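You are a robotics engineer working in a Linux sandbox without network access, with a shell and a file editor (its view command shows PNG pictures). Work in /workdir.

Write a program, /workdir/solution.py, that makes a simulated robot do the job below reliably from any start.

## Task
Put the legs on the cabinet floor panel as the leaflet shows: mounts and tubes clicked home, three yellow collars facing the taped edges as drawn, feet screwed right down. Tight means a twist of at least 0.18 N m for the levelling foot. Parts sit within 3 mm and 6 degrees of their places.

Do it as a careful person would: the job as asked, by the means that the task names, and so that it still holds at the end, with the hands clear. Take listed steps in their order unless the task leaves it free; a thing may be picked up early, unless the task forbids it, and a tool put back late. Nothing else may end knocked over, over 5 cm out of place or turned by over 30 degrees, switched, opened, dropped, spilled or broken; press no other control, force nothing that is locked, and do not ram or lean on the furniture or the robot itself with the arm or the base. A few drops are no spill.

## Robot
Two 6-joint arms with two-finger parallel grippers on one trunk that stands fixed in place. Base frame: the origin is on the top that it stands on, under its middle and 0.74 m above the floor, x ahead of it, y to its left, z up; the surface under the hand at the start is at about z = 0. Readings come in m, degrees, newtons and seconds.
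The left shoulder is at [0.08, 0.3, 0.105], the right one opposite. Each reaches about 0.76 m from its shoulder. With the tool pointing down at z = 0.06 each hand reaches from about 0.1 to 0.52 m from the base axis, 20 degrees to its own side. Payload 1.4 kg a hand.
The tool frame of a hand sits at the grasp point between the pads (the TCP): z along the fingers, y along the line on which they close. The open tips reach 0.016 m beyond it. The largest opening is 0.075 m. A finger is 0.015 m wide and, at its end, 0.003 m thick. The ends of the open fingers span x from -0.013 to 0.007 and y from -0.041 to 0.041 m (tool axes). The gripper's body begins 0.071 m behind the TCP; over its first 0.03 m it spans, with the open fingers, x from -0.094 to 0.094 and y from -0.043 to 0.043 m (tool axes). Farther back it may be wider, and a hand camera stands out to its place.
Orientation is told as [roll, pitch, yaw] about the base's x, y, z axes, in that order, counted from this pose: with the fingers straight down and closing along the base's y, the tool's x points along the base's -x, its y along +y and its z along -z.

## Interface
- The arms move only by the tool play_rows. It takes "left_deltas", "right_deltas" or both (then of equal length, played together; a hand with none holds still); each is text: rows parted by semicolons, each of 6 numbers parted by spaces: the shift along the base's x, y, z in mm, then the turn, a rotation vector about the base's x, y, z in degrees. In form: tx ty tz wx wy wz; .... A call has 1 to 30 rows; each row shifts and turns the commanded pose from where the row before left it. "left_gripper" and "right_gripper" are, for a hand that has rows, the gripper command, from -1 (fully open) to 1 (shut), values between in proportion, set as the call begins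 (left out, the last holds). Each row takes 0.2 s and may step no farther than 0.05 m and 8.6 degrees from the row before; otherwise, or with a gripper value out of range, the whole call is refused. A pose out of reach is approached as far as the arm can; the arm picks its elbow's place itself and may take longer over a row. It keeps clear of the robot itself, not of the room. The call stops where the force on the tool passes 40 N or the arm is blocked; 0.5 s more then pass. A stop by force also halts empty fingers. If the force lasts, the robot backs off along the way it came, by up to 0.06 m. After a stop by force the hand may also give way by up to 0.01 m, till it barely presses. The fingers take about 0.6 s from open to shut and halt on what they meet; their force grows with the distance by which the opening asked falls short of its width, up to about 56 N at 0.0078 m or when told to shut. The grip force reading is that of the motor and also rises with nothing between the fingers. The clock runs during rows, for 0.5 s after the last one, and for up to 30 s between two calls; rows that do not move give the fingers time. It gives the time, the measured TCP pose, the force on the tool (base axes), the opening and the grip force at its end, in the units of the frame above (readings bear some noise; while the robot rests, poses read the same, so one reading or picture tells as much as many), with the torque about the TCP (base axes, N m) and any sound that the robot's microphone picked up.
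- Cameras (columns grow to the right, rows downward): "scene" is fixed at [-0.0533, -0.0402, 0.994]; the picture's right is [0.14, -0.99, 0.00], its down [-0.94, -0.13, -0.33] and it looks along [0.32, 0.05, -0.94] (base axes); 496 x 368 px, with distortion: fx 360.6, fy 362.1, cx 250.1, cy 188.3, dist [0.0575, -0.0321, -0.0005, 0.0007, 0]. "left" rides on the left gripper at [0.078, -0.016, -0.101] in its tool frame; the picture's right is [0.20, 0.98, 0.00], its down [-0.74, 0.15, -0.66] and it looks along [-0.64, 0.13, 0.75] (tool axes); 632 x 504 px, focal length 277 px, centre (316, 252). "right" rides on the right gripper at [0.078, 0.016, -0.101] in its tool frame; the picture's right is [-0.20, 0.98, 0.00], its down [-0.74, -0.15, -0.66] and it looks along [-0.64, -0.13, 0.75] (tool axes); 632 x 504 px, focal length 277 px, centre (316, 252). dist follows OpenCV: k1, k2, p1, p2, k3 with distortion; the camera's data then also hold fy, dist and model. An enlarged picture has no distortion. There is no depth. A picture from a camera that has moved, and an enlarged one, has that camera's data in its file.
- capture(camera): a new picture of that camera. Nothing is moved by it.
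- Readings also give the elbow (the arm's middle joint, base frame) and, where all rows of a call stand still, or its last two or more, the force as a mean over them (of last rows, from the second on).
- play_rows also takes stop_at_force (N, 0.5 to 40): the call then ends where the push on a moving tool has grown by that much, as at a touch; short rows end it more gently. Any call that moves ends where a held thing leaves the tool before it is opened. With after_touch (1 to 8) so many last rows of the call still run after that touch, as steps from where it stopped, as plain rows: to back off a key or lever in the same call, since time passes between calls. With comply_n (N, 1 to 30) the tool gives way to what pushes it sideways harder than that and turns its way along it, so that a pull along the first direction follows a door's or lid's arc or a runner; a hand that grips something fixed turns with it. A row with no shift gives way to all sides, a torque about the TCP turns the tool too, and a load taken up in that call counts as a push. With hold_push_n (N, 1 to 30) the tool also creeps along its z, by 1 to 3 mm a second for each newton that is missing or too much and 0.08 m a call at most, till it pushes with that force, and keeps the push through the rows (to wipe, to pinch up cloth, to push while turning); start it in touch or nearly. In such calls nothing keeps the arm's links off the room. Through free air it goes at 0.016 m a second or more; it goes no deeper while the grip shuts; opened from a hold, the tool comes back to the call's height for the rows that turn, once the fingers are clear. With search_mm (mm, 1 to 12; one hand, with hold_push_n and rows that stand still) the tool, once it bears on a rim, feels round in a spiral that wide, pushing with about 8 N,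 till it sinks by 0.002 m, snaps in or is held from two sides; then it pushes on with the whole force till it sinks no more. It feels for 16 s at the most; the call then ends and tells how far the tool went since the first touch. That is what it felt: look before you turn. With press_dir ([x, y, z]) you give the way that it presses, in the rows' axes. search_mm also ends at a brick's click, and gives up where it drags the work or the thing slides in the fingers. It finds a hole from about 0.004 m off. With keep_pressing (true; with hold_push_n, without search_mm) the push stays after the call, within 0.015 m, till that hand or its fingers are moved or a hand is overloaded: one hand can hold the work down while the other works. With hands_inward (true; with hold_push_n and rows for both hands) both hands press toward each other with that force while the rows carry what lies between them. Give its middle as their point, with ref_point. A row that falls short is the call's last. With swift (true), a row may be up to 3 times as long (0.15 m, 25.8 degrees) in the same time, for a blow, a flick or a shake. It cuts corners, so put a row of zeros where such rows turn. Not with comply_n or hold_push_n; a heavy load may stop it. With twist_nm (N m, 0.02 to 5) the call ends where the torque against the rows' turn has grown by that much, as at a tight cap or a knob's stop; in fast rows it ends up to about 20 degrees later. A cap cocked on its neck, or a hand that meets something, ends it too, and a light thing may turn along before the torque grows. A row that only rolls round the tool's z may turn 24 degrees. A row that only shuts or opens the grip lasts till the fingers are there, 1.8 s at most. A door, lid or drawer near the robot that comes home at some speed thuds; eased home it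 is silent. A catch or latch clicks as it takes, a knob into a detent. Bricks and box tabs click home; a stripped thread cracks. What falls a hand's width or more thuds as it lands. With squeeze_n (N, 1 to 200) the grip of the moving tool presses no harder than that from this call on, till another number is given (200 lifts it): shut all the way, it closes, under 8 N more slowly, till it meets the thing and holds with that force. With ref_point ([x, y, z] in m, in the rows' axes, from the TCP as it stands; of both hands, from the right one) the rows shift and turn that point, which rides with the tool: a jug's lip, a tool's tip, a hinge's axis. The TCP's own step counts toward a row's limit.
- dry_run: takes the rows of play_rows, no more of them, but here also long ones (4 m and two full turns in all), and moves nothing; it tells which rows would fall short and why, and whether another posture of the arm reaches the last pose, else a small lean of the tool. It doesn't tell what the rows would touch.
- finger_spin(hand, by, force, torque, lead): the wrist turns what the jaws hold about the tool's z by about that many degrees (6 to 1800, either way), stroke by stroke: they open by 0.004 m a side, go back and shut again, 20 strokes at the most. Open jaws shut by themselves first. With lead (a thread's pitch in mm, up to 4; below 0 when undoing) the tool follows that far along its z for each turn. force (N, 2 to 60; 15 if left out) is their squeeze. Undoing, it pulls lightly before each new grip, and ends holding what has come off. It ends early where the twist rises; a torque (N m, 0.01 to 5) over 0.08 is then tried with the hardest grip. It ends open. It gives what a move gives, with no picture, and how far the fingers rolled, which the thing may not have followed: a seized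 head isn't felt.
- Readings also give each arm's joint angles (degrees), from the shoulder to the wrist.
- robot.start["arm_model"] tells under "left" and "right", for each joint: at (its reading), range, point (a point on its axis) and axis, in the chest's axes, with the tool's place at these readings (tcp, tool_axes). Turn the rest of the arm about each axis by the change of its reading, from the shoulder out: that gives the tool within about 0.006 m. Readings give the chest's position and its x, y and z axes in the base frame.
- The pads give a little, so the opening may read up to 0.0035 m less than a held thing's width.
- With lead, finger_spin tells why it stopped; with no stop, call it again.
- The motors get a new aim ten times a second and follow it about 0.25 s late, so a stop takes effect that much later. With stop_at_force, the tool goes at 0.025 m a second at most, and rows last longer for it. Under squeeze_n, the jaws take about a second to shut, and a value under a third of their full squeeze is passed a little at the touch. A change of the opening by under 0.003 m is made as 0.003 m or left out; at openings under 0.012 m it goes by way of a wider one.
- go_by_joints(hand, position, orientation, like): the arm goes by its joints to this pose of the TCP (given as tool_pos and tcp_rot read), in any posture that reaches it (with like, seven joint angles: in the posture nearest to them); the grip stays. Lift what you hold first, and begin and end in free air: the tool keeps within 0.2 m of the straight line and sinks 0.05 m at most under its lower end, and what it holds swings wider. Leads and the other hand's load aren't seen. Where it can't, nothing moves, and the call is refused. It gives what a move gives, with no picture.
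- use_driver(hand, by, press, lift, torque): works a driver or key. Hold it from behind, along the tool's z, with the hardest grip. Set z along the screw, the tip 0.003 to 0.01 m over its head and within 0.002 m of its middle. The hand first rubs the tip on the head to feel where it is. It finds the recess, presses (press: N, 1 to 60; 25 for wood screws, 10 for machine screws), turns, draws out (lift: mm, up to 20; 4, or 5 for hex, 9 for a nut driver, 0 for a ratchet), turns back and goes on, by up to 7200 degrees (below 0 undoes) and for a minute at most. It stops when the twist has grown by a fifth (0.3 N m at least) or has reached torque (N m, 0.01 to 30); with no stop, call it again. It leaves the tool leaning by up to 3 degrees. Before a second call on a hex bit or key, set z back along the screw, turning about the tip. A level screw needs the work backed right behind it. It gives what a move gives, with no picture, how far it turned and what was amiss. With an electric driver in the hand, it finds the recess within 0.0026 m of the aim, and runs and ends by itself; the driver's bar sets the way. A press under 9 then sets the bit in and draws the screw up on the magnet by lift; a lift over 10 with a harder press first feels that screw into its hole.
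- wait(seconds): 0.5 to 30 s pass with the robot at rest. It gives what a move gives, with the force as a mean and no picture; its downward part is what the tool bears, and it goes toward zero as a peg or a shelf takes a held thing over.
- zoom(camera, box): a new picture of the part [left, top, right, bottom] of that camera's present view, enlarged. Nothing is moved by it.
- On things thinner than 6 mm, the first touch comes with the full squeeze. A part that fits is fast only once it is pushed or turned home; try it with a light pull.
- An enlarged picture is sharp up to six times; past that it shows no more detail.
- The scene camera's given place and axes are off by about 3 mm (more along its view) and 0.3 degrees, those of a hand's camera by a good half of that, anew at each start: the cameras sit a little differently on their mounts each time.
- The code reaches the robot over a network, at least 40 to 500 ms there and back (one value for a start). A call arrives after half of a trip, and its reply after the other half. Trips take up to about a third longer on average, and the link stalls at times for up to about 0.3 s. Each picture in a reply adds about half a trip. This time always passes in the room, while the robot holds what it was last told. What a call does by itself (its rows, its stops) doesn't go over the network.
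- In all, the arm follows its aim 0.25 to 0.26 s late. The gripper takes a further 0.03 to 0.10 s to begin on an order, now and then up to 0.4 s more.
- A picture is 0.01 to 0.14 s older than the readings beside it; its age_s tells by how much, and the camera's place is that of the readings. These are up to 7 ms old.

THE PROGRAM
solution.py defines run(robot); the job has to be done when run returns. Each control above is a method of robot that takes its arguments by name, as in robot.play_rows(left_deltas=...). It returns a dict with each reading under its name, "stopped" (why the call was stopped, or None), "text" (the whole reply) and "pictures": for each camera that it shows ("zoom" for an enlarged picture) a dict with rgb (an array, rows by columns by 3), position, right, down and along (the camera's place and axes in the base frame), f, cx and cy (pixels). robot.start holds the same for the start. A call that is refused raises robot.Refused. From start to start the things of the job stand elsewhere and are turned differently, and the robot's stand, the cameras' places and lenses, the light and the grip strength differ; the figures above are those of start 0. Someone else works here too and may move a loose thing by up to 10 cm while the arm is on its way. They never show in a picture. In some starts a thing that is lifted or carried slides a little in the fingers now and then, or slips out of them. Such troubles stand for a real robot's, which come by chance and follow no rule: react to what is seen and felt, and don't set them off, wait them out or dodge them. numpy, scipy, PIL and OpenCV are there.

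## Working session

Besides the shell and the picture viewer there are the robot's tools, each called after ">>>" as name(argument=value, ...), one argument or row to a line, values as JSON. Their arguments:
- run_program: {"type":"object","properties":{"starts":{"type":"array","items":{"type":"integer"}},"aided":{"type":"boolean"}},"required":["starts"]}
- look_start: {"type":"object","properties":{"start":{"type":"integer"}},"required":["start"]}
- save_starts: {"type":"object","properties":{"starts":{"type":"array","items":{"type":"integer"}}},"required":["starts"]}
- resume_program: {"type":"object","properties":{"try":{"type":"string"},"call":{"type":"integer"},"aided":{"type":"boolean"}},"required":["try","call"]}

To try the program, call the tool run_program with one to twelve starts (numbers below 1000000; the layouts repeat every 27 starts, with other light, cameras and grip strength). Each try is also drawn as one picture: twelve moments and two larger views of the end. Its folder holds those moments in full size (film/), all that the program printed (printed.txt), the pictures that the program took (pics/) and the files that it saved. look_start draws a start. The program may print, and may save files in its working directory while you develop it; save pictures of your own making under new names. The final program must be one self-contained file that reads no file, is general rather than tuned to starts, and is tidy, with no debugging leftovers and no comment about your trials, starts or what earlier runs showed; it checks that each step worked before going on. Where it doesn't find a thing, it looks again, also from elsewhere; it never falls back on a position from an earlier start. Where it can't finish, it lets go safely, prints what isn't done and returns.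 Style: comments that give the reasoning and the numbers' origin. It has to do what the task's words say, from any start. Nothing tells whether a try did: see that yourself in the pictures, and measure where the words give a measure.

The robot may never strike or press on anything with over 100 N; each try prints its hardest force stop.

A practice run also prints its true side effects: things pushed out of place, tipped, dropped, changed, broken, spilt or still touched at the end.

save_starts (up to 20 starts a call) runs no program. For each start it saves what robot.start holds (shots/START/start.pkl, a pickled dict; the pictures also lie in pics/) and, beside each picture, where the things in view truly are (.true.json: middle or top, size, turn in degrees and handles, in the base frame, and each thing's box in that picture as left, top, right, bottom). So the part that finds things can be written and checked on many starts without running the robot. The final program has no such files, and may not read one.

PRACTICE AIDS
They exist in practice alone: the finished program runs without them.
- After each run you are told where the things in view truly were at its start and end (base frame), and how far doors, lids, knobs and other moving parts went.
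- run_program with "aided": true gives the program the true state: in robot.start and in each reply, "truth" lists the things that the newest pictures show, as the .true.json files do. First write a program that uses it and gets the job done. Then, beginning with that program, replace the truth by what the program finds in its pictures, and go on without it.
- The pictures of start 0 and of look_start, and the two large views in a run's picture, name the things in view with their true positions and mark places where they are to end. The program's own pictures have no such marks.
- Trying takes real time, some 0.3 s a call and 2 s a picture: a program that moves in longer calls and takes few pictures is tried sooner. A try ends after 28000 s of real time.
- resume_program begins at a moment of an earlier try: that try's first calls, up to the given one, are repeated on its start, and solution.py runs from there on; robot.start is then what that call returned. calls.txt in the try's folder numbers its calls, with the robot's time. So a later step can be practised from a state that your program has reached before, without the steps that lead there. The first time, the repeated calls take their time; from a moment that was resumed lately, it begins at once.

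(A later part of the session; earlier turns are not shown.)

>>> run_program(
  starts=[1,2,3,4,5,6,7,8,9,10,11,12],
)

```text
start 1: the program ran to its end; ended at 374 s after 177 calls; force stops 0; side effects: none; picture: runs/034_start1/film.png
truly, at the start (base frame, m): cabinet floor panel middle [0.345, 0.148, 0.009], turned -87.0 degrees; plinth collar middle [0.406, 0.336, 0.012], turned -71.0 degrees; plinth collar middle [0.404, 0.423, 0.012], turned -111.0 degrees; plinth collar middle [0.478, 0.378, 0.012], turned -4.0 degrees; leg mount middle [0.157, 0.302, 0.018], turned -100.0 degrees; leg tube middle [0.388, -0.037, 0.052], turned -99.0 degrees; levelling foot middle [0.144, 0.007, 0.021], turned -105.0 degrees; leg mount middle [0.151, 0.44, 0.018], turned -114.0 degrees; leg tube middle [0.389, -0.166, 0.052], turned -85.0 degrees; levelling foot middle [0.123, -0.114, 0.021], turned -95.0 degrees; leg mount middle [0.271, 0.346, 0.018], turned -59.0 degrees; leg tube middle [0.451, -0.032, 0.052], turned -96.0 degrees; levelling foot middle [0.299, -0.044, 0.021], turned -104.0 degrees; leg mount middle [0.248, 0.456, 0.018], turned -83.0 degrees; leg tube middle [0.591, -0.072, 0.052], turned -56.0 degrees; levelling foot middle [0.213, -0.079, 0.021], turned -60.0 degrees
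truly, at the end (base frame, m): cabinet floor panel middle [0.345, 0.148, 0.009], turned -87.0 degrees; plinth collar middle [0.404, 0.423, 0.012], turned -111.0 degrees; leg mount middle [0.157, 0.302, 0.018], turned -100.0 degrees; leg tube middle [0.388, -0.037, 0.052], turned -99.0 degrees; levelling foot middle [0.144, 0.007, 0.021], turned -105.0 degrees; leg mount middle [0.263, 0.052, 0.027], turned 92.0 degrees; leg tube middle [0.389, -0.166, 0.052], turned -85.0 degrees; levelling foot middle [0.123, -0.114, 0.021], turned -95.0 degrees; leg mount middle [0.43, 0.244, 0.027], turned -87.0 degrees; leg tube middle [0.451, -0.032, 0.052], turned -96.0 degrees; levelling foot middle [0.299, -0.044, 0.021], turned -104.0 degrees; leg mount middle [0.438, 0.061, 0.027], turned -177.0 degrees; leg tube middle [0.591, -0.072, 0.052], turned -56.0 degrees; levelling foot middle [0.213, -0.079, 0.021], turned -60.0 degrees; orange washer breaker middle [0.23, -0.363, 0.037], turned -90.0 degrees; blanking module middle [0.23, -0.314, 0.033], turned -90.0 degrees
Looking again: there is no mount within reach.

start 2: the program ran to its end; ended at 2087 s after 1530 calls; force stops 0; side effects: none; picture: runs/034_start2/film.png
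truly, at the start (base frame, m): cabinet floor panel middle [0.313, 0.137, 0.009], turned -85.0 degrees; plinth collar middle [0.38, 0.326, 0.012], turned -85.0 degrees; plinth collar middle [0.446, 0.436, 0.012], turned -106.0 degrees; plinth collar middle [0.469, 0.329, 0.012], turned 12.0 degrees; leg mount middle [0.183, 0.347, 0.018], turned -62.0 degrees; leg tube middle [0.378, -0.046, 0.052], turned -93.0 degrees; levelling foot middle [0.189, -0.058, 0.021], turned -99.0 degrees; leg mount middle [0.167, 0.442, 0.018], turned -120.0 degrees; leg tube middle [0.381, -0.109, 0.052], turned -101.0 degrees; levelling foot middle [0.089, -0.098, 0.021], turned -60.0 degrees; leg mount middle [0.293, 0.349, 0.018], turned -93.0 degrees; leg tube middle [0.471, -0.049, 0.052], turned -119.0 degrees; levelling foot middle [0.289, -0.061, 0.021], turned -89.0 degrees; leg mount middle [0.305, 0.437, 0.018], turned -73.0 degrees; leg tube middle [0.549, -0.047, 0.052], turned -52.0 degrees; levelling foot middle [0.25, -0.162, 0.021], turned -111.0 degrees
truly, at the end (base frame, m): cabinet floor panel middle [0.314, 0.138, 0.009], turned -85.0 degrees; plinth collar middle [0.212, 0.223, 0.096], turned -86.0 degrees; plinth collar middle [0.228, 0.039, 0.096], turned -85.0 degrees; plinth collar middle [0.413, 0.048, 0.096], turned 23.0 degrees; leg mount middle [0.235, 0.039, 0.027], turned -175.0 degrees; leg tube middle [0.219, 0.223, 0.074], turned -50.0 degrees; levelling foot middle [0.189, -0.058, 0.021], turned -99.0 degrees; leg mount middle [0.41, 0.054, 0.027], turned 95.0 degrees; leg tube middle [0.235, 0.039, 0.074], turned -114.0 degrees; levelling foot middle [0.089, -0.098, 0.021], turned -60.0 degrees; leg mount middle [0.219, 0.223, 0.027],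 turned -85.0 degrees; leg tube middle [0.395, 0.237, 0.074], turned -105.0 degrees; levelling foot middle [0.289, -0.061, 0.021], turned -89.0 degrees; leg mount middle [0.395, 0.237, 0.027], turned -85.0 degrees; leg tube middle [0.41, 0.054, 0.074], turned 15.0 degrees; levelling foot middle [0.25, -0.162, 0.021], turned -111.0 degrees
Looking again: the fingers missed a fitted collar.
Looking again: the fingers missed a fitted collar.
Looking again: the fingers missed a fitted collar.
Looking again: the fingers missed a fitted collar.
Looking again: the fingers missed a fitted collar.
Looking again: stopped in row 1 (left hand): the held thing left the tool; the commanded pose is now the measured one.
Looking again: the fingers missed a fitted collar.
Looking again: the fingers missed a fitted collar.
Looking again: the fingers missed a fitted collar.
Looking again: the left hand is held up 9 mm short.
Looking again: the fingers missed a fitted collar.
Looking again: the fingers missed a fitted collar.
Looking again: the fingers missed a fitted collar.
Not done: a collar isn't checked; a foot isn't fitted.

start 3: the program ran to its end; ended at 753 s after 493 calls; force stops 0; side effects: none; picture: runs/034_start3/film.png
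truly, at the start (base frame, m): cabinet floor panel middle [0.35, 0.036, 0.009], turned -88.0 degrees; plinth collar middle [0.412, 0.243, 0.012], turned -76.0 degrees; plinth collar middle [0.437, 0.351, 0.012], turned -120.0 degrees; plinth collar middle [0.492, 0.231, 0.012], turned 3.0 degrees; leg mount middle [0.123, 0.195, 0.018], turned -97.0 degrees; leg tube middle [0.383, -0.159, 0.052], turned -81.0 degrees; levelling foot middle [0.122, -0.12, 0.021], turned -70.0 degrees; leg mount middle [0.21, 0.281, 0.018], turned -106.0 degrees; leg tube middle [0.393, -0.256, 0.052], turned -94.0 degrees; levelling foot middle [0.206, -0.229, 0.021], turned -105.0 degrees; leg mount middle [0.311, 0.243, 0.018], turned -82.0 degrees; leg tube middle [0.469, -0.145, 0.052], turned -106.0 degrees; levelling foot middle [0.306, -0.164, 0.021], turned -90.0 degrees; leg mount middle [0.319, 0.326, 0.018], turned -83.0 degrees; leg tube middle [0.497, -0.229, 0.052], turned -75.0 degrees; levelling foot middle [0.305, -0.257, 0.021], turned -87.0 degrees
truly, at the end (base frame, m): cabinet floor panel middle [0.351, 0.036, 0.009], turned -88.0 degrees; plinth collar middle [0.412, 0.243, 0.012], turned -76.0 degrees; plinth collar middle [0.437, 0.351, 0.012], turned -120.0 degrees; plinth collar middle [0.492, 0.231, 0.012], turned 3.0 degrees; leg mount middle [0.123, 0.195, 0.018], turned -97.0 degrees; leg tube middle [0.383, -0.159, 0.052], turned -81.0 degrees; levelling foot middle [0.122, -0.12, 0.021], turned -70.0 degrees; leg mount middle [0.26, 0.125, 0.027], turned -178.0 degrees; leg tube middle [0.393, -0.256, 0.052], turned -94.0 degrees; levelling foot middle [0.206, -0.229, 0.021], turned -105.0 degrees; leg mount middle [0.311, 0.243, 0.018],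 turned -82.0 degrees; leg tube middle [0.469, -0.145, 0.052], turned -106.0 degrees; levelling foot middle [0.306, -0.164, 0.021], turned -90.0 degrees; leg mount middle [0.267, -0.059, 0.027], turned -178.0 degrees; leg tube middle [0.497, -0.229, 0.052], turned -75.0 degrees; levelling foot middle [0.305, -0.257, 0.021], turned -87.0 degrees
Looking again: stopped in row 10 (left hand): the arm was blocked (forearm on something outside); the commanded pose is now the measured one.
Looking again: stopped in row 11 (left hand): the arm was blocked (forearm on something outside); the commanded pose is now the measured one.
Looking again: stopped in row 11 (left hand): the arm was blocked (forearm on something outside); the commanded pose is now the measured one.
Looking again: stopped in row 11 (left hand): the arm was blocked (forearm on something outside); the commanded pose is now the measured one.
Looking again: stopped in row 10 (left hand): the arm was blocked (forearm on something outside); the commanded pose is now the measured one.
Looking again: stopped in row 11 (left hand): the arm was blocked (forearm on something outside); the commanded pose is now the measured one.
Looking again: stopped in row 11 (left hand): the arm was blocked (forearm on something outside); the commanded pose is now the measured one.
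Looking again: stopped in row 11 (left hand): the arm was blocked (forearm on something outside); the commanded pose is now the measured one.
Looking again: stopped in row 11 (left hand): the arm was blocked (forearm on something outside); the commanded pose is now the measured one.
Looking again: stopped in row 11 (left hand): the arm was blocked (forearm on something outside); the commanded pose is now the measured one.
Looking again: stopped in row 11 (left hand): the arm was blocked (forearm on something outside); the commanded pose is now the measured one.
Looking again: stopped in row 11 (left hand): the arm was blocked (forearm on something outside); the commanded pose is now the measured one.
Looking again: stopped in row 11 (left hand): the arm was blocked (forearm on something outside); the commanded pose is now the measured one.
Not done: a collar isn't fitted; a foot isn't fitted; a mount isn't fitted; a tube isn't fitted.

start 4: the program ran to its end; ended at 1941 s after 1033 calls; force stops 0; side effects: none; picture: runs/034_start4/film.png
truly, at the start (base frame, m): cabinet floor panel middle [0.358, 0.057, 0.009], turned -92.0 degrees; plinth collar middle [0.398, 0.238, 0.012], turned -86.0 degrees; plinth collar middle [0.368, 0.332, 0.012], turned -118.0 degrees; plinth collar middle [0.469, 0.322, 0.012], turned -10.0 degrees; leg mount middle [0.148, 0.173, 0.018], turned -97.0 degrees; leg tube middle [0.374, -0.155, 0.052], turned -99.0 degrees; levelling foot middle [0.209, -0.153, 0.021], turned -118.0 degrees; leg mount middle [0.182, 0.263, 0.018], turned -110.0 degrees; leg tube middle [0.387, -0.243, 0.052], turned -75.0 degrees; levelling foot middle [0.115, -0.162, 0.021], turned -56.0 degrees; leg mount middle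 [0.291, 0.253, 0.018], turned -82.0 degrees; leg tube middle [0.47, -0.137, 0.052], turned -124.0 degrees; levelling foot middle [0.295, -0.133, 0.021], turned -80.0 degrees; leg mount middle [0.25, 0.353, 0.018], turned -80.0 degrees; leg tube middle [0.519, -0.218, 0.052], turned -112.0 degrees; levelling foot middle [0.25, -0.244, 0.021], turned -94.0 degrees
truly, at the end (base frame, m): cabinet floor panel middle [0.359, 0.058, 0.009], turned -92.0 degrees; plinth collar middle [0.444, -0.045, 0.096], turned -3.0 degrees; plinth collar middle [0.269, 0.154, 0.096], turned -94.0 degrees; plinth collar middle [0.263, -0.03, 0.096], turned -94.0 degrees; leg mount middle [0.451, 0.146, 0.027], turned -92.0 degrees; leg tube middle [0.451, 0.146, 0.074], turned -72.0 degrees; levelling foot middle [0.275, 0.153, 0.121], turned -72.0 degrees; leg mount middle [0.275, 0.153, 0.027], turned -93.0 degrees; levelling foot middle [0.451, 0.146, 0.121], turned 29.0 degrees; leg mount middle [0.269, -0.031, 0.027], turned 178.0 degrees; leg tube middle [0.445, -0.038, 0.074], turned -107.0 degrees; levelling foot middle [0.445, -0.038, 0.121], turned -64.0 degrees; leg mount middle [0.445, -0.038, 0.027], turned 179.0 degrees; leg tube middle [0.275, 0.153, 0.074], turned -56.0 degrees; levelling foot middle [0.269, -0.031, 0.121], turned -56.0 degrees; purple oven breaker middle [0.345, -0.316, 0.037], turned -90.0 degrees
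Done: four legs are clicked home, with their collars and tight feet.

start 5: the program ran to its end; ended at 796 s after 514 calls; force stops 0; side effects: legs clip3 is still touched; picture: runs/034_start5/film.png
truly, at the start (base frame, m): cabinet floor panel middle [0.328, 0.134, 0.009], turned -87.0 degrees; plinth collar middle [0.396, 0.338, 0.012], turned -83.0 degrees; plinth collar middle [0.404, 0.451, 0.012], turned -116.0 degrees; plinth collar middle [0.486, 0.338, 0.012], turned -31.0 degrees; leg mount middle [0.179, 0.347, 0.018], turned -104.0 degrees; leg tube middle [0.389, -0.049, 0.052], turned -94.0 degrees; levelling foot middle [0.13, -0.02, 0.021], turned -111.0 degrees; leg mount middle [0.229, 0.444, 0.018], turned -99.0 degrees; leg tube middle [0.389, -0.128, 0.052], turned -87.0 degrees; levelling foot middle [0.209, -0.168, 0.021], turned -94.0 degrees; leg mount middle [0.287, 0.355, 0.018], turned -100.0 degrees; leg tube middle [0.459, -0.062, 0.052], turned -90.0 degrees; levelling foot middle [0.291, -0.055, 0.021], turned -86.0 degrees; leg mount middle [0.321, 0.448, 0.018], turned -88.0 degrees; leg tube middle [0.454, -0.126, 0.052], turned -102.0 degrees; levelling foot middle [0.288, -0.137, 0.021], turned -83.0 degrees
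truly, at the end (base frame, m): cabinet floor panel middle [0.328, 0.134, 0.009], turned -87.0 degrees; plinth collar middle [0.239, 0.038, 0.096], turned -85.0 degrees; plinth collar middle [0.23, 0.222, 0.096], turned -87.0 degrees; plinth collar middle [0.288, 0.129, 0.03], turned -44.0 degrees; leg mount middle [0.237, 0.222, 0.027], turned -177.0 degrees; leg tube middle [0.413, 0.23, 0.074], turned -59.0 degrees; levelling foot middle [0.13, -0.02, 0.021], turned -111.0 degrees; leg mount middle [0.246, 0.038, 0.027], turned -178.0 degrees; leg tube middle [0.246, 0.038, 0.074], turned -50.0 degrees; levelling foot middle [0.209, -0.168, 0.021], turned -94.0 degrees; leg mount middle [0.413, 0.23, 0.027], turned -87.0 degrees; leg tube middle [0.237, 0.222, 0.074], turned -27.0 degrees; levelling foot middle [0.291, -0.055, 0.021], turned -86.0 degrees; leg mount middle [0.422, 0.047, 0.027], turned -177.0 degrees; leg tube middle [0.422, 0.047, 0.074], turned -49.0 degrees; levelling foot middle [0.288, -0.137, 0.021], turned -83.0 degrees
Looking again: a mount isn't where it was.
Looking again: the collar can't be made out in the fingers.
Looking again: the left hand is held up 15 mm short.

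start 6: the program ran to its end; ended at 282 s after 167 calls; force stops 1, the hardest at 40 N; side effects: none; picture: runs/034_start6/film.png
truly, at the start (base frame, m): cabinet floor panel middle [0.304, 0.038, 0.009], turned -94.0 degrees; plinth collar middle [0.421, 0.222, 0.012], turned -88.0 degrees; plinth collar middle [0.352, 0.355, 0.012], turned -91.0 degrees; plinth collar middle [0.484, 0.212, 0.012], turned 1.0 degrees; leg mount middle [0.156, 0.236, 0.018], turned -93.0 degrees; leg tube middle [0.397, -0.156, 0.052], turned -86.0 degrees; levelling foot middle [0.189, -0.153, 0.021], turned -82.0 degrees; leg mount middle [0.163, 0.331, 0.018], turned -94.0 degrees; leg tube middle [0.392, -0.234, 0.052], turned -85.0 degrees; levelling foot middle [0.229, -0.271, 0.021], turned -101.0 degrees; leg mount middle [0.282, 0.242, 0.018], turned -112.0 degrees; leg tube middle [0.492, -0.144, 0.052], turned -92.0 degrees; levelling foot middle [0.298, -0.153, 0.021], turned -92.0 degrees; leg mount middle [0.248, 0.328, 0.018], turned -88.0 degrees; leg tube middle [0.499, -0.221, 0.052], turned -84.0 degrees; levelling foot middle [0.316, -0.255, 0.021], turned -61.0 degrees
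truly, at the end (base frame, m): cabinet floor panel middle [0.303, 0.038, 0.009], turned -94.0 degrees; plinth collar middle [0.421, 0.222, 0.012], turned -88.0 degrees; plinth collar middle [0.352, 0.355, 0.012], turned -91.0 degrees; plinth collar middle [0.484, 0.212, 0.012], turned 1.0 degrees; leg mount middle [0.399, 0.123, 0.027], turned -95.0 degrees; leg tube middle [0.397, -0.156, 0.052], turned -86.0 degrees; levelling foot middle [0.189, -0.153, 0.021], turned -82.0 degrees; leg mount middle [0.163, 0.331, 0.018], turned -94.0 degrees; leg tube middle [0.392, -0.234, 0.052], turned -85.0 degrees; levelling foot middle [0.229, -0.271, 0.021], turned -101.0 degrees; leg mount middle [0.209, -0.047, 0.027], turned 175.0 degrees; leg tube middle [0.492, -0.144, 0.052], turned -92.0 degrees; levelling foot middle [0.298, -0.153, 0.021], turned -92.0 degrees; leg mount middle [0.385, -0.061, 0.027], turned 176.0 degrees; leg tube middle [0.499, -0.221, 0.052], turned -84.0 degrees; levelling foot middle [0.316, -0.255, 0.021], turned -61.0 degrees
Looking again: stopped in row 21 (left hand): the force on the tool passed its limit at 40 N (the readings are from after the stop); the commanded pose is now the measured one.

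start 7: the program ran to its end; ended at 578 s after 415 calls; force stops 0; side effects: legs clip3 is still touched; picture: runs/034_start7/film.png
truly, at the start (base frame, m): cabinet floor panel middle [0.292, 0.152, 0.009], turned -88.0 degrees; plinth collar middle [0.374, 0.333, 0.012], turned -89.0 degrees; plinth collar middle [0.458, 0.426, 0.012], turned -86.0 degrees; plinth collar middle [0.499, 0.355, 0.012], turned 23.0 degrees; leg mount middle [0.202, 0.34, 0.018], turned -72.0 degrees; leg tube middle [0.476, 0.053, 0.052], turned -86.0 degrees; levelling foot middle [0.104, 0.009, 0.021], turned -88.0 degrees; leg mount middle [0.177, 0.439, 0.018], turned -94.0 degrees; leg tube middle [0.396, -0.117, 0.052], turned -86.0 degrees; levelling foot middle [0.106, -0.088, 0.021], turned -67.0 degrees; leg mount middle [0.3, 0.335, 0.018], turned -95.0 degrees; leg tube middle [0.474, -0.032, 0.052], turned -71.0 degrees; levelling foot middle [0.252, -0.048, 0.021], turned -98.0 degrees; leg mount middle [0.277, 0.449, 0.018], turned -87.0 degrees; leg tube middle [0.485, -0.147, 0.052], turned -101.0 degrees; levelling foot middle [0.307, -0.155, 0.021], turned -95.0 degrees
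truly, at the end (base frame, m): cabinet floor panel middle [0.292, 0.152, 0.009], turned -88.0 degrees; plinth collar middle [0.374, 0.333, 0.012], turned -89.0 degrees; plinth collar middle [0.202, 0.057, 0.096], turned -87.0 degrees; plinth collar middle [0.499, 0.355, 0.012], turned 23.0 degrees; leg mount middle [0.208, 0.057, 0.027], turned -178.0 degrees; leg tube middle [0.202, 0.241, 0.074], turned -52.0 degrees; levelling foot middle [0.104, 0.009, 0.021], turned -88.0 degrees; leg mount middle [0.378, 0.247, 0.027], turned -178.0 degrees; leg tube middle [0.208, 0.057, 0.074], turned -46.0 degrees; levelling foot middle [0.106, -0.088, 0.021], turned -67.0 degrees; leg mount middle [0.202, 0.241, 0.027], turned -88.0 degrees; leg tube middle [0.378, 0.247, 0.074], turned -56.0 degrees; levelling foot middle [0.252, -0.048, 0.021], turned -98.0 degrees; leg mount middle [0.384, 0.063, 0.027], turned -178.0 degrees; leg tube middle [0.384, 0.063, 0.074], turned -65.0 degrees; levelling foot middle [0.307, -0.155, 0.021], turned -95.0 degrees
Looking again: a mount isn't where it was.
Looking again: the left hand is held up 16 mm short.

start 8: the program ran to its end; ended at 505 s after 339 calls; force stops 0; side effects: none; picture: runs/034_start8/film.png
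truly, at the start (base frame, m): cabinet floor panel middle [0.327, 0.034, 0.009], turned -89.0 degrees; plinth collar middle [0.415, 0.211, 0.012], turned -79.0 degrees; plinth collar middle [0.465, 0.332, 0.012], turned -122.0 degrees; plinth collar middle [0.51, 0.152, 0.012], turned 21.0 degrees; leg mount middle [0.164, 0.232, 0.018], turned -81.0 degrees; leg tube middle [0.401, -0.143, 0.052], turned -85.0 degrees; levelling foot middle [0.135, -0.083, 0.021], turned -61.0 degrees; leg mount middle [0.186, 0.344, 0.018], turned -96.0 degrees; leg tube middle [0.398, -0.253, 0.052], turned -101.0 degrees; levelling foot middle [0.228, -0.161, 0.021], turned -94.0 degrees; leg mount middle [0.318, 0.238, 0.018], turned -97.0 degrees; leg tube middle [0.483, -0.152, 0.052], turned -99.0 degrees; levelling foot middle [0.336, -0.154, 0.021], turned -89.0 degrees; leg mount middle [0.309, 0.339, 0.018], turned -94.0 degrees; leg tube middle [0.509, -0.24, 0.052], turned -86.0 degrees; levelling foot middle [0.253, -0.259, 0.021], turned -108.0 degrees
truly, at the end (base frame, m): cabinet floor panel middle [0.327, 0.035, 0.009], turned -89.0 degrees; plinth collar middle [0.383, 0.273, 0.012], turned -88.0 degrees; plinth collar middle [0.465, 0.332, 0.012], turned -122.0 degrees; plinth collar middle [0.51, 0.152, 0.012], turned 21.0 degrees; leg mount middle [0.415, 0.128, 0.027], turned -89.0 degrees; leg tube middle [0.415, 0.128, 0.074], turned -46.0 degrees; levelling foot middle [0.135, -0.083, 0.021], turned -61.0 degrees; leg mount middle [0.239, 0.125, 0.027], turned -89.0 degrees; leg tube middle [0.241, -0.059, 0.074], turned -61.0 degrees; levelling foot middle [0.228, -0.161, 0.021], turned -94.0 degrees; leg mount middle [0.417, -0.056, 0.027],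 turned -179.0 degrees; leg tube middle [0.417, -0.056, 0.074], turned -89.0 degrees; levelling foot middle [0.336, -0.154, 0.021], turned -89.0 degrees; leg mount middle [0.241, -0.059, 0.027], turned -179.0 degrees; leg tube middle [0.239, 0.125, 0.074], turned -27.0 degrees; levelling foot middle [0.253, -0.259, 0.021], turned -108.0 degrees
Looking again: the fingers missed a collar.

start 9: the program ran to its end; ended at 1731 s after 1166 calls; force stops 0; side effects: none; picture: runs/034_start9/film.png
truly, at the start (base frame, m): cabinet floor panel middle [0.365, 0.04, 0.009], turned -85.0 degrees; plinth collar middle [0.424, 0.236, 0.012], turned -78.0 degrees; plinth collar middle [0.468, 0.324, 0.012], turned -104.0 degrees; plinth collar middle [0.49, 0.253, 0.012], turned 0.0 degrees; leg mount middle [0.127, 0.145, 0.018], turned -105.0 degrees; leg tube middle [0.385, -0.159, 0.052], turned -89.0 degrees; levelling foot middle [0.126, -0.141, 0.021], turned -94.0 degrees; leg mount middle [0.208, 0.307, 0.018], turned -127.0 degrees; leg tube middle [0.394, -0.246, 0.052], turned -102.0 degrees; levelling foot middle [0.171, -0.234, 0.021], turned -74.0 degrees; leg mount middle [0.329, 0.243, 0.018], turned -88.0 degrees; leg tube middle [0.465, -0.144, 0.052], turned -86.0 degrees; levelling foot middle [0.302, -0.147, 0.021], turned -90.0 degrees; leg mount middle [0.306, 0.35, 0.018], turned -94.0 degrees; leg tube middle [0.486, -0.219, 0.052], turned -69.0 degrees; levelling foot middle [0.284, -0.231, 0.021], turned -91.0 degrees
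truly, at the end (base frame, m): cabinet floor panel middle [0.364, 0.041, 0.009], turned -85.0 degrees; plinth collar middle [0.278, -0.058, 0.096], turned -87.0 degrees; plinth collar middle [0.263, 0.126, 0.096], turned -85.0 degrees; plinth collar middle [0.46, -0.051, 0.096], turned 0.0 degrees; leg mount middle [0.27, 0.125, 0.027], turned -86.0 degrees; leg tube middle [0.445, 0.14, 0.074], turned 19.0 degrees; levelling foot middle [0.27, 0.125, 0.121], turned -13.0 degrees; leg mount middle [0.445, 0.14, 0.027], turned -175.0 degrees; leg tube middle [0.285, -0.058, 0.074], turned -70.0 degrees; levelling foot middle [0.285, -0.058, 0.121], turned -18.0 degrees; leg mount middle [0.285, -0.058, 0.027], turned -176.0 degrees; leg tube middle [0.46, -0.044, 0.074], turned -76.0 degrees; levelling foot middle [0.445, 0.14, 0.121], turned -68.0 degrees; leg mount middle [0.46, -0.044, 0.027], turned 95.0 degrees; leg tube middle [0.27, 0.125, 0.074], turned -15.0 degrees; levelling foot middle [0.46, -0.044, 0.121], turned -75.0 degrees
Looking again: the right hand is held up 5 mm short.
Done: four legs are clicked home, with their collars and tight feet.

start 10: the program ran to its end; ended at 525 s after 297 calls; force stops 0; side effects: none; picture: runs/034_start10/film.png
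truly, at the start (base frame, m): cabinet floor panel middle [0.336, 0.05, 0.009], turned -95.0 degrees; plinth collar middle [0.418, 0.248, 0.012], turned -93.0 degrees; plinth collar middle [0.42, 0.323, 0.012], turned -128.0 degrees; plinth collar middle [0.492, 0.264, 0.012], turned -4.0 degrees; leg mount middle [0.173, 0.256, 0.018], turned -93.0 degrees; leg tube middle [0.383, -0.158, 0.052], turned -99.0 degrees; levelling foot middle [0.11, -0.122, 0.021], turned -73.0 degrees; leg mount middle [0.158, 0.337, 0.018], turned -91.0 degrees; leg tube middle [0.376, -0.249, 0.053], turned -90.0 degrees; levelling foot middle [0.205, -0.179, 0.021], turned -77.0 degrees; leg mount middle [0.292, 0.251, 0.018], turned -96.0 degrees; leg tube middle [0.495, -0.144, 0.052], turned -75.0 degrees; levelling foot middle [0.291, -0.151, 0.021], turned -97.0 degrees; leg mount middle [0.281, 0.333, 0.018], turned -101.0 degrees; leg tube middle [0.491, -0.236, 0.052], turned -68.0 degrees; levelling foot middle [0.257, -0.262, 0.021], turned -90.0 degrees
truly, at the end (base frame, m): cabinet floor panel middle [0.336, 0.051, 0.009], turned -95.0 degrees; plinth collar middle [0.418, 0.248, 0.012], turned -93.0 degrees; plinth collar middle [0.42, 0.323, 0.012], turned -128.0 degrees; plinth collar middle [0.492, 0.264, 0.012], turned -4.0 degrees; leg mount middle [0.258, 0.15, 0.027], turned -95.0 degrees; leg tube middle [0.383, -0.158, 0.052], turned -99.0 degrees; levelling foot middle [0.11, -0.122, 0.021], turned -73.0 degrees; leg mount middle [0.139, -0.033, 0.018], turned 129.0 degrees; leg tube middle [0.377, -0.252, 0.052], turned -90.0 degrees; leg mount middle [0.433, 0.134, 0.027], turned -95.0 degrees; leg tube middle [0.495, -0.144, 0.052], turned -75.0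 degrees; levelling foot middle [0.291, -0.151, 0.021], turned -97.0 degrees; leg mount middle [0.241, -0.033, 0.027], turned 175.0 degrees; leg tube middle [0.491, -0.236, 0.052], turned -68.0 degrees; levelling foot middle [0.257, -0.262, 0.021], turned -90.0 degrees; rail end stop middle [0.235, -0.324, 0.019], turned -90.0 degrees
Looking again: a mount isn't where it was.
Looking again: a collar isn't where it was.

start 11: the program ran to its end; ended at 589 s after 413 calls; force stops 0; side effects: legs clip3 is still touched; picture: runs/034_start11/film.png
truly, at the start (base frame, m): cabinet floor panel middle [0.288, 0.131, 0.009], turned -90.0 degrees; plinth collar middle [0.391, 0.344, 0.012], turned -68.0 degrees; plinth collar middle [0.479, 0.439, 0.012], turned -132.0 degrees; plinth collar middle [0.488, 0.32, 0.012], turned -17.0 degrees; leg mount middle [0.168, 0.323, 0.018], turned -83.0 degrees; leg tube middle [0.381, -0.041, 0.052], turned -98.0 degrees; levelling foot middle [0.084, 0.054, 0.021], turned -86.0 degrees; leg mount middle [0.202, 0.435, 0.018], turned -119.0 degrees; leg tube middle [0.38, -0.109, 0.052], turned -108.0 degrees; levelling foot middle [0.165, -0.108, 0.021], turned -63.0 degrees; leg mount middle [0.304, 0.321, 0.018], turned -63.0 degrees; leg tube middle [0.474, 0.011, 0.052], turned -115.0 degrees; levelling foot middle [0.279, -0.052, 0.021], turned -86.0 degrees; leg mount middle [0.325, 0.43, 0.018], turned -82.0 degrees; leg tube middle [0.473, -0.151, 0.052], turned -81.0 degrees; levelling foot middle [0.261, -0.134, 0.021], turned -104.0 degrees
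truly, at the end (base frame, m): cabinet floor panel middle [0.288, 0.131, 0.009], turned -90.0 degrees; plinth collar middle [0.195, 0.04, 0.096], turned -89.0 degrees; plinth collar middle [0.194, 0.223, 0.096], turned -89.0 degrees; plinth collar middle [0.494, 0.321, 0.012], turned -16.0 degrees; leg mount middle [0.202, 0.039, 0.027], turned -180.0 degrees; leg tube middle [0.201, 0.223, 0.074], turned -55.0 degrees; levelling foot middle [0.084, 0.054, 0.021], turned -86.0 degrees; leg mount middle [0.378, 0.04, 0.027], turned 90.0 degrees; leg tube middle [0.202, 0.039, 0.074], turned -114.0 degrees; levelling foot middle [0.165, -0.108, 0.021], turned -63.0 degrees; leg mount middle [0.377, 0.224, 0.027], turned -90.0 degrees; leg tube middle [0.377, 0.224, 0.074], turned -76.0 degrees; levelling foot middle [0.279, -0.052, 0.021], turned -86.0 degrees; leg mount middle [0.201, 0.223, 0.027], turned -90.0 degrees; leg tube middle [0.378, 0.04, 0.074], turned -51.0 degrees; levelling foot middle [0.261, -0.134, 0.021], turned -104.0 degrees
Looking again: the fingers missed a collar.

start 12: the program ran to its end; ended at 1506 s after 805 calls; force stops 0; side effects: none; picture: runs/034_start12/film.png
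truly, at the start (base frame, m): cabinet floor panel middle [0.302, 0.138, 0.009], turned -92.0 degrees; plinth collar middle [0.489, 0.236, 0.012], turned -93.0 degrees; plinth collar middle [0.392, 0.32, 0.012], turned -124.0 degrees; plinth collar middle [0.431, 0.429, 0.012], turned 32.0 degrees; leg mount middle [0.194, 0.351, 0.018], turned -99.0 degrees; leg tube middle [0.37, -0.047, 0.052], turned -93.0 degrees; levelling foot middle [0.217, -0.046, 0.021], turned -95.0 degrees; leg mount middle [0.153, 0.447, 0.018], turned -119.0 degrees; leg tube middle [0.377, -0.149, 0.052], turned -106.0 degrees; levelling foot middle [0.166, -0.126, 0.021], turned -78.0 degrees; leg mount middle [0.297, 0.35, 0.018], turned -112.0 degrees; leg tube middle [0.494, -0.058, 0.052], turned -104.0 degrees; levelling foot middle [0.295, -0.046, 0.021], turned -97.0 degrees; leg mount middle [0.32, 0.453, 0.018], turned -100.0 degrees; leg tube middle [0.478, -0.169, 0.052], turned -72.0 degrees; levelling foot middle [0.282, -0.148, 0.021], turned -65.0 degrees
truly, at the end (base frame, m): cabinet floor panel middle [0.302, 0.138, 0.009], turned -92.0 degrees; plinth collar middle [0.489, 0.236, 0.012], turned -93.0 degrees; plinth collar middle [0.392, 0.32, 0.012], turned -124.0 degrees; plinth collar middle [0.431, 0.429, 0.012], turned 32.0 degrees; leg mount middle [0.218, 0.233, 0.027], turned -92.0 degrees; leg tube middle [0.37, -0.047, 0.052], turned -93.0 degrees; levelling foot middle [0.217, -0.046, 0.021], turned -95.0 degrees; leg mount middle [0.153, 0.447, 0.018], turned -119.0 degrees; leg tube middle [0.377, -0.149, 0.052], turned -106.0 degrees; levelling foot middle [0.166, -0.126, 0.021], turned -78.0 degrees; leg mount middle [0.212, 0.049, 0.027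], turned 178.0 degrees; leg tube middle [0.494, -0.058, 0.052], turned -104.0 degrees; levelling foot middle [0.295, -0.046, 0.021], turned -97.0 degrees; leg mount middle [0.394, 0.227, 0.027], turned 178.0 degrees; leg tube middle [0.478, -0.169, 0.052], turned -72.0 degrees; levelling foot middle [0.282, -0.148, 0.021], turned -65.0 degrees
Looking again: a mount isn't where it was.
Looking again: there is no mount within reach.
Looking again: there is no mount within reach.
Looking again: there is no mount within reach.
Looking again: there is no mount within reach.
Looking again: there is no mount within reach.
Looking again: there is no mount within reach.
Looking again: there is no mount within reach.
Looking again: there is no mount within reach.
Looking again: there is no mount within reach.
Looking again: there is no mount within reach.
Looking again: there is no mount within reach.
Looking again: there is no mount within reach.
Not done: a collar isn't fitted; a foot isn't fitted; a mount isn't fitted; a tube isn't fitted.
```

```bash
cd /workdir; for n in 1 5 6 7 8 10 11; do echo == $n; grep -A14 Traceback runs/034_start$n/log.txt | tail -6 | cut -c1-200; done
```

```text
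== 1
    ~~~~~~~~~~^^^^^^
  File "solution.py", line 1914, in checkpoint
    POINTS.append((CALLS[0],s,job.link.clicks)); pickle.dump(POINTS,open('points.pkl','wb'))
                                                 ~~~~~~~~~~~^^^^^^^^^^^^^^^^^^^^^^^^^^^^^^^^
_pickle.PicklingError: Can't pickle <class '<run_path>.Pose'>: import of module '<run_path>' failed

== 5
    ~~~~~~~~~~^^^^^^
  File "solution.py", line 1914, in checkpoint
    POINTS.append((CALLS[0],s,job.link.clicks)); pickle.dump(POINTS,open('points.pkl','wb'))
                                                 ~~~~~~~~~~~^^^^^^^^^^^^^^^^^^^^^^^^^^^^^^^^
_pickle.PicklingError: Can't pickle <class '<run_path>.Pose'>: import of module '<run_path>' failed

== 6
    ~~~~~~~~~~^^^^^^
  File "solution.py", line 1914, in checkpoint
    POINTS.append((CALLS[0],s,job.link.clicks)); pickle.dump(POINTS,open('points.pkl','wb'))
                                                 ~~~~~~~~~~~^^^^^^^^^^^^^^^^^^^^^^^^^^^^^^^^
_pickle.PicklingError: Can't pickle <class '<run_path>.Pose'>: import of module '<run_path>' failed

== 7
    ~~~~~~~~~~^^^^^^
  File "solution.py", line 1914, in checkpoint
    POINTS.append((CALLS[0],s,job.link.clicks)); pickle.dump(POINTS,open('points.pkl','wb'))
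                                                 ~~~~~~~~~~~^^^^^^^^^^^^^^^^^^^^^^^^^^^^^^^^
_pickle.PicklingError: Can't pickle <class '<run_path>.Pose'>: import of module '<run_path>' failed

== 8
    ~~~~~~~~~~^^^^^^
  File "solution.py", line 1914, in checkpoint
    POINTS.append((CALLS[0],s,job.link.clicks)); pickle.dump(POINTS,open('points.pkl','wb'))
                                                 ~~~~~~~~~~~^^^^^^^^^^^^^^^^^^^^^^^^^^^^^^^^
_pickle.PicklingError: Can't pickle <class '<run_path>.Pose'>: import of module '<run_path>' failed

== 10
    ~~~~~~~~~~^^^^^^
  File "solution.py", line 1914, in checkpoint
    POINTS.append((CALLS[0],s,job.link.clicks)); pickle.dump(POINTS,open('points.pkl','wb'))
                                                 ~~~~~~~~~~~^^^^^^^^^^^^^^^^^^^^^^^^^^^^^^^^
_pickle.PicklingError: Can't pickle <class '<run_path>.Pose'>: import of module '<run_path>' failed

== 11
    ~~~~~~~~~~^^^^^^
  File "solution.py", line 1914, in checkpoint
    POINTS.append((CALLS[0],s,job.link.clicks)); pickle.dump(POINTS,open('points.pkl','wb'))
                                                 ~~~~~~~~~~~^^^^^^^^^^^^^^^^^^^^^^^^^^^^^^^^
_pickle.PicklingError: Can't pickle <class '<run_path>.Pose'>: import of module '<run_path>' failed
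```

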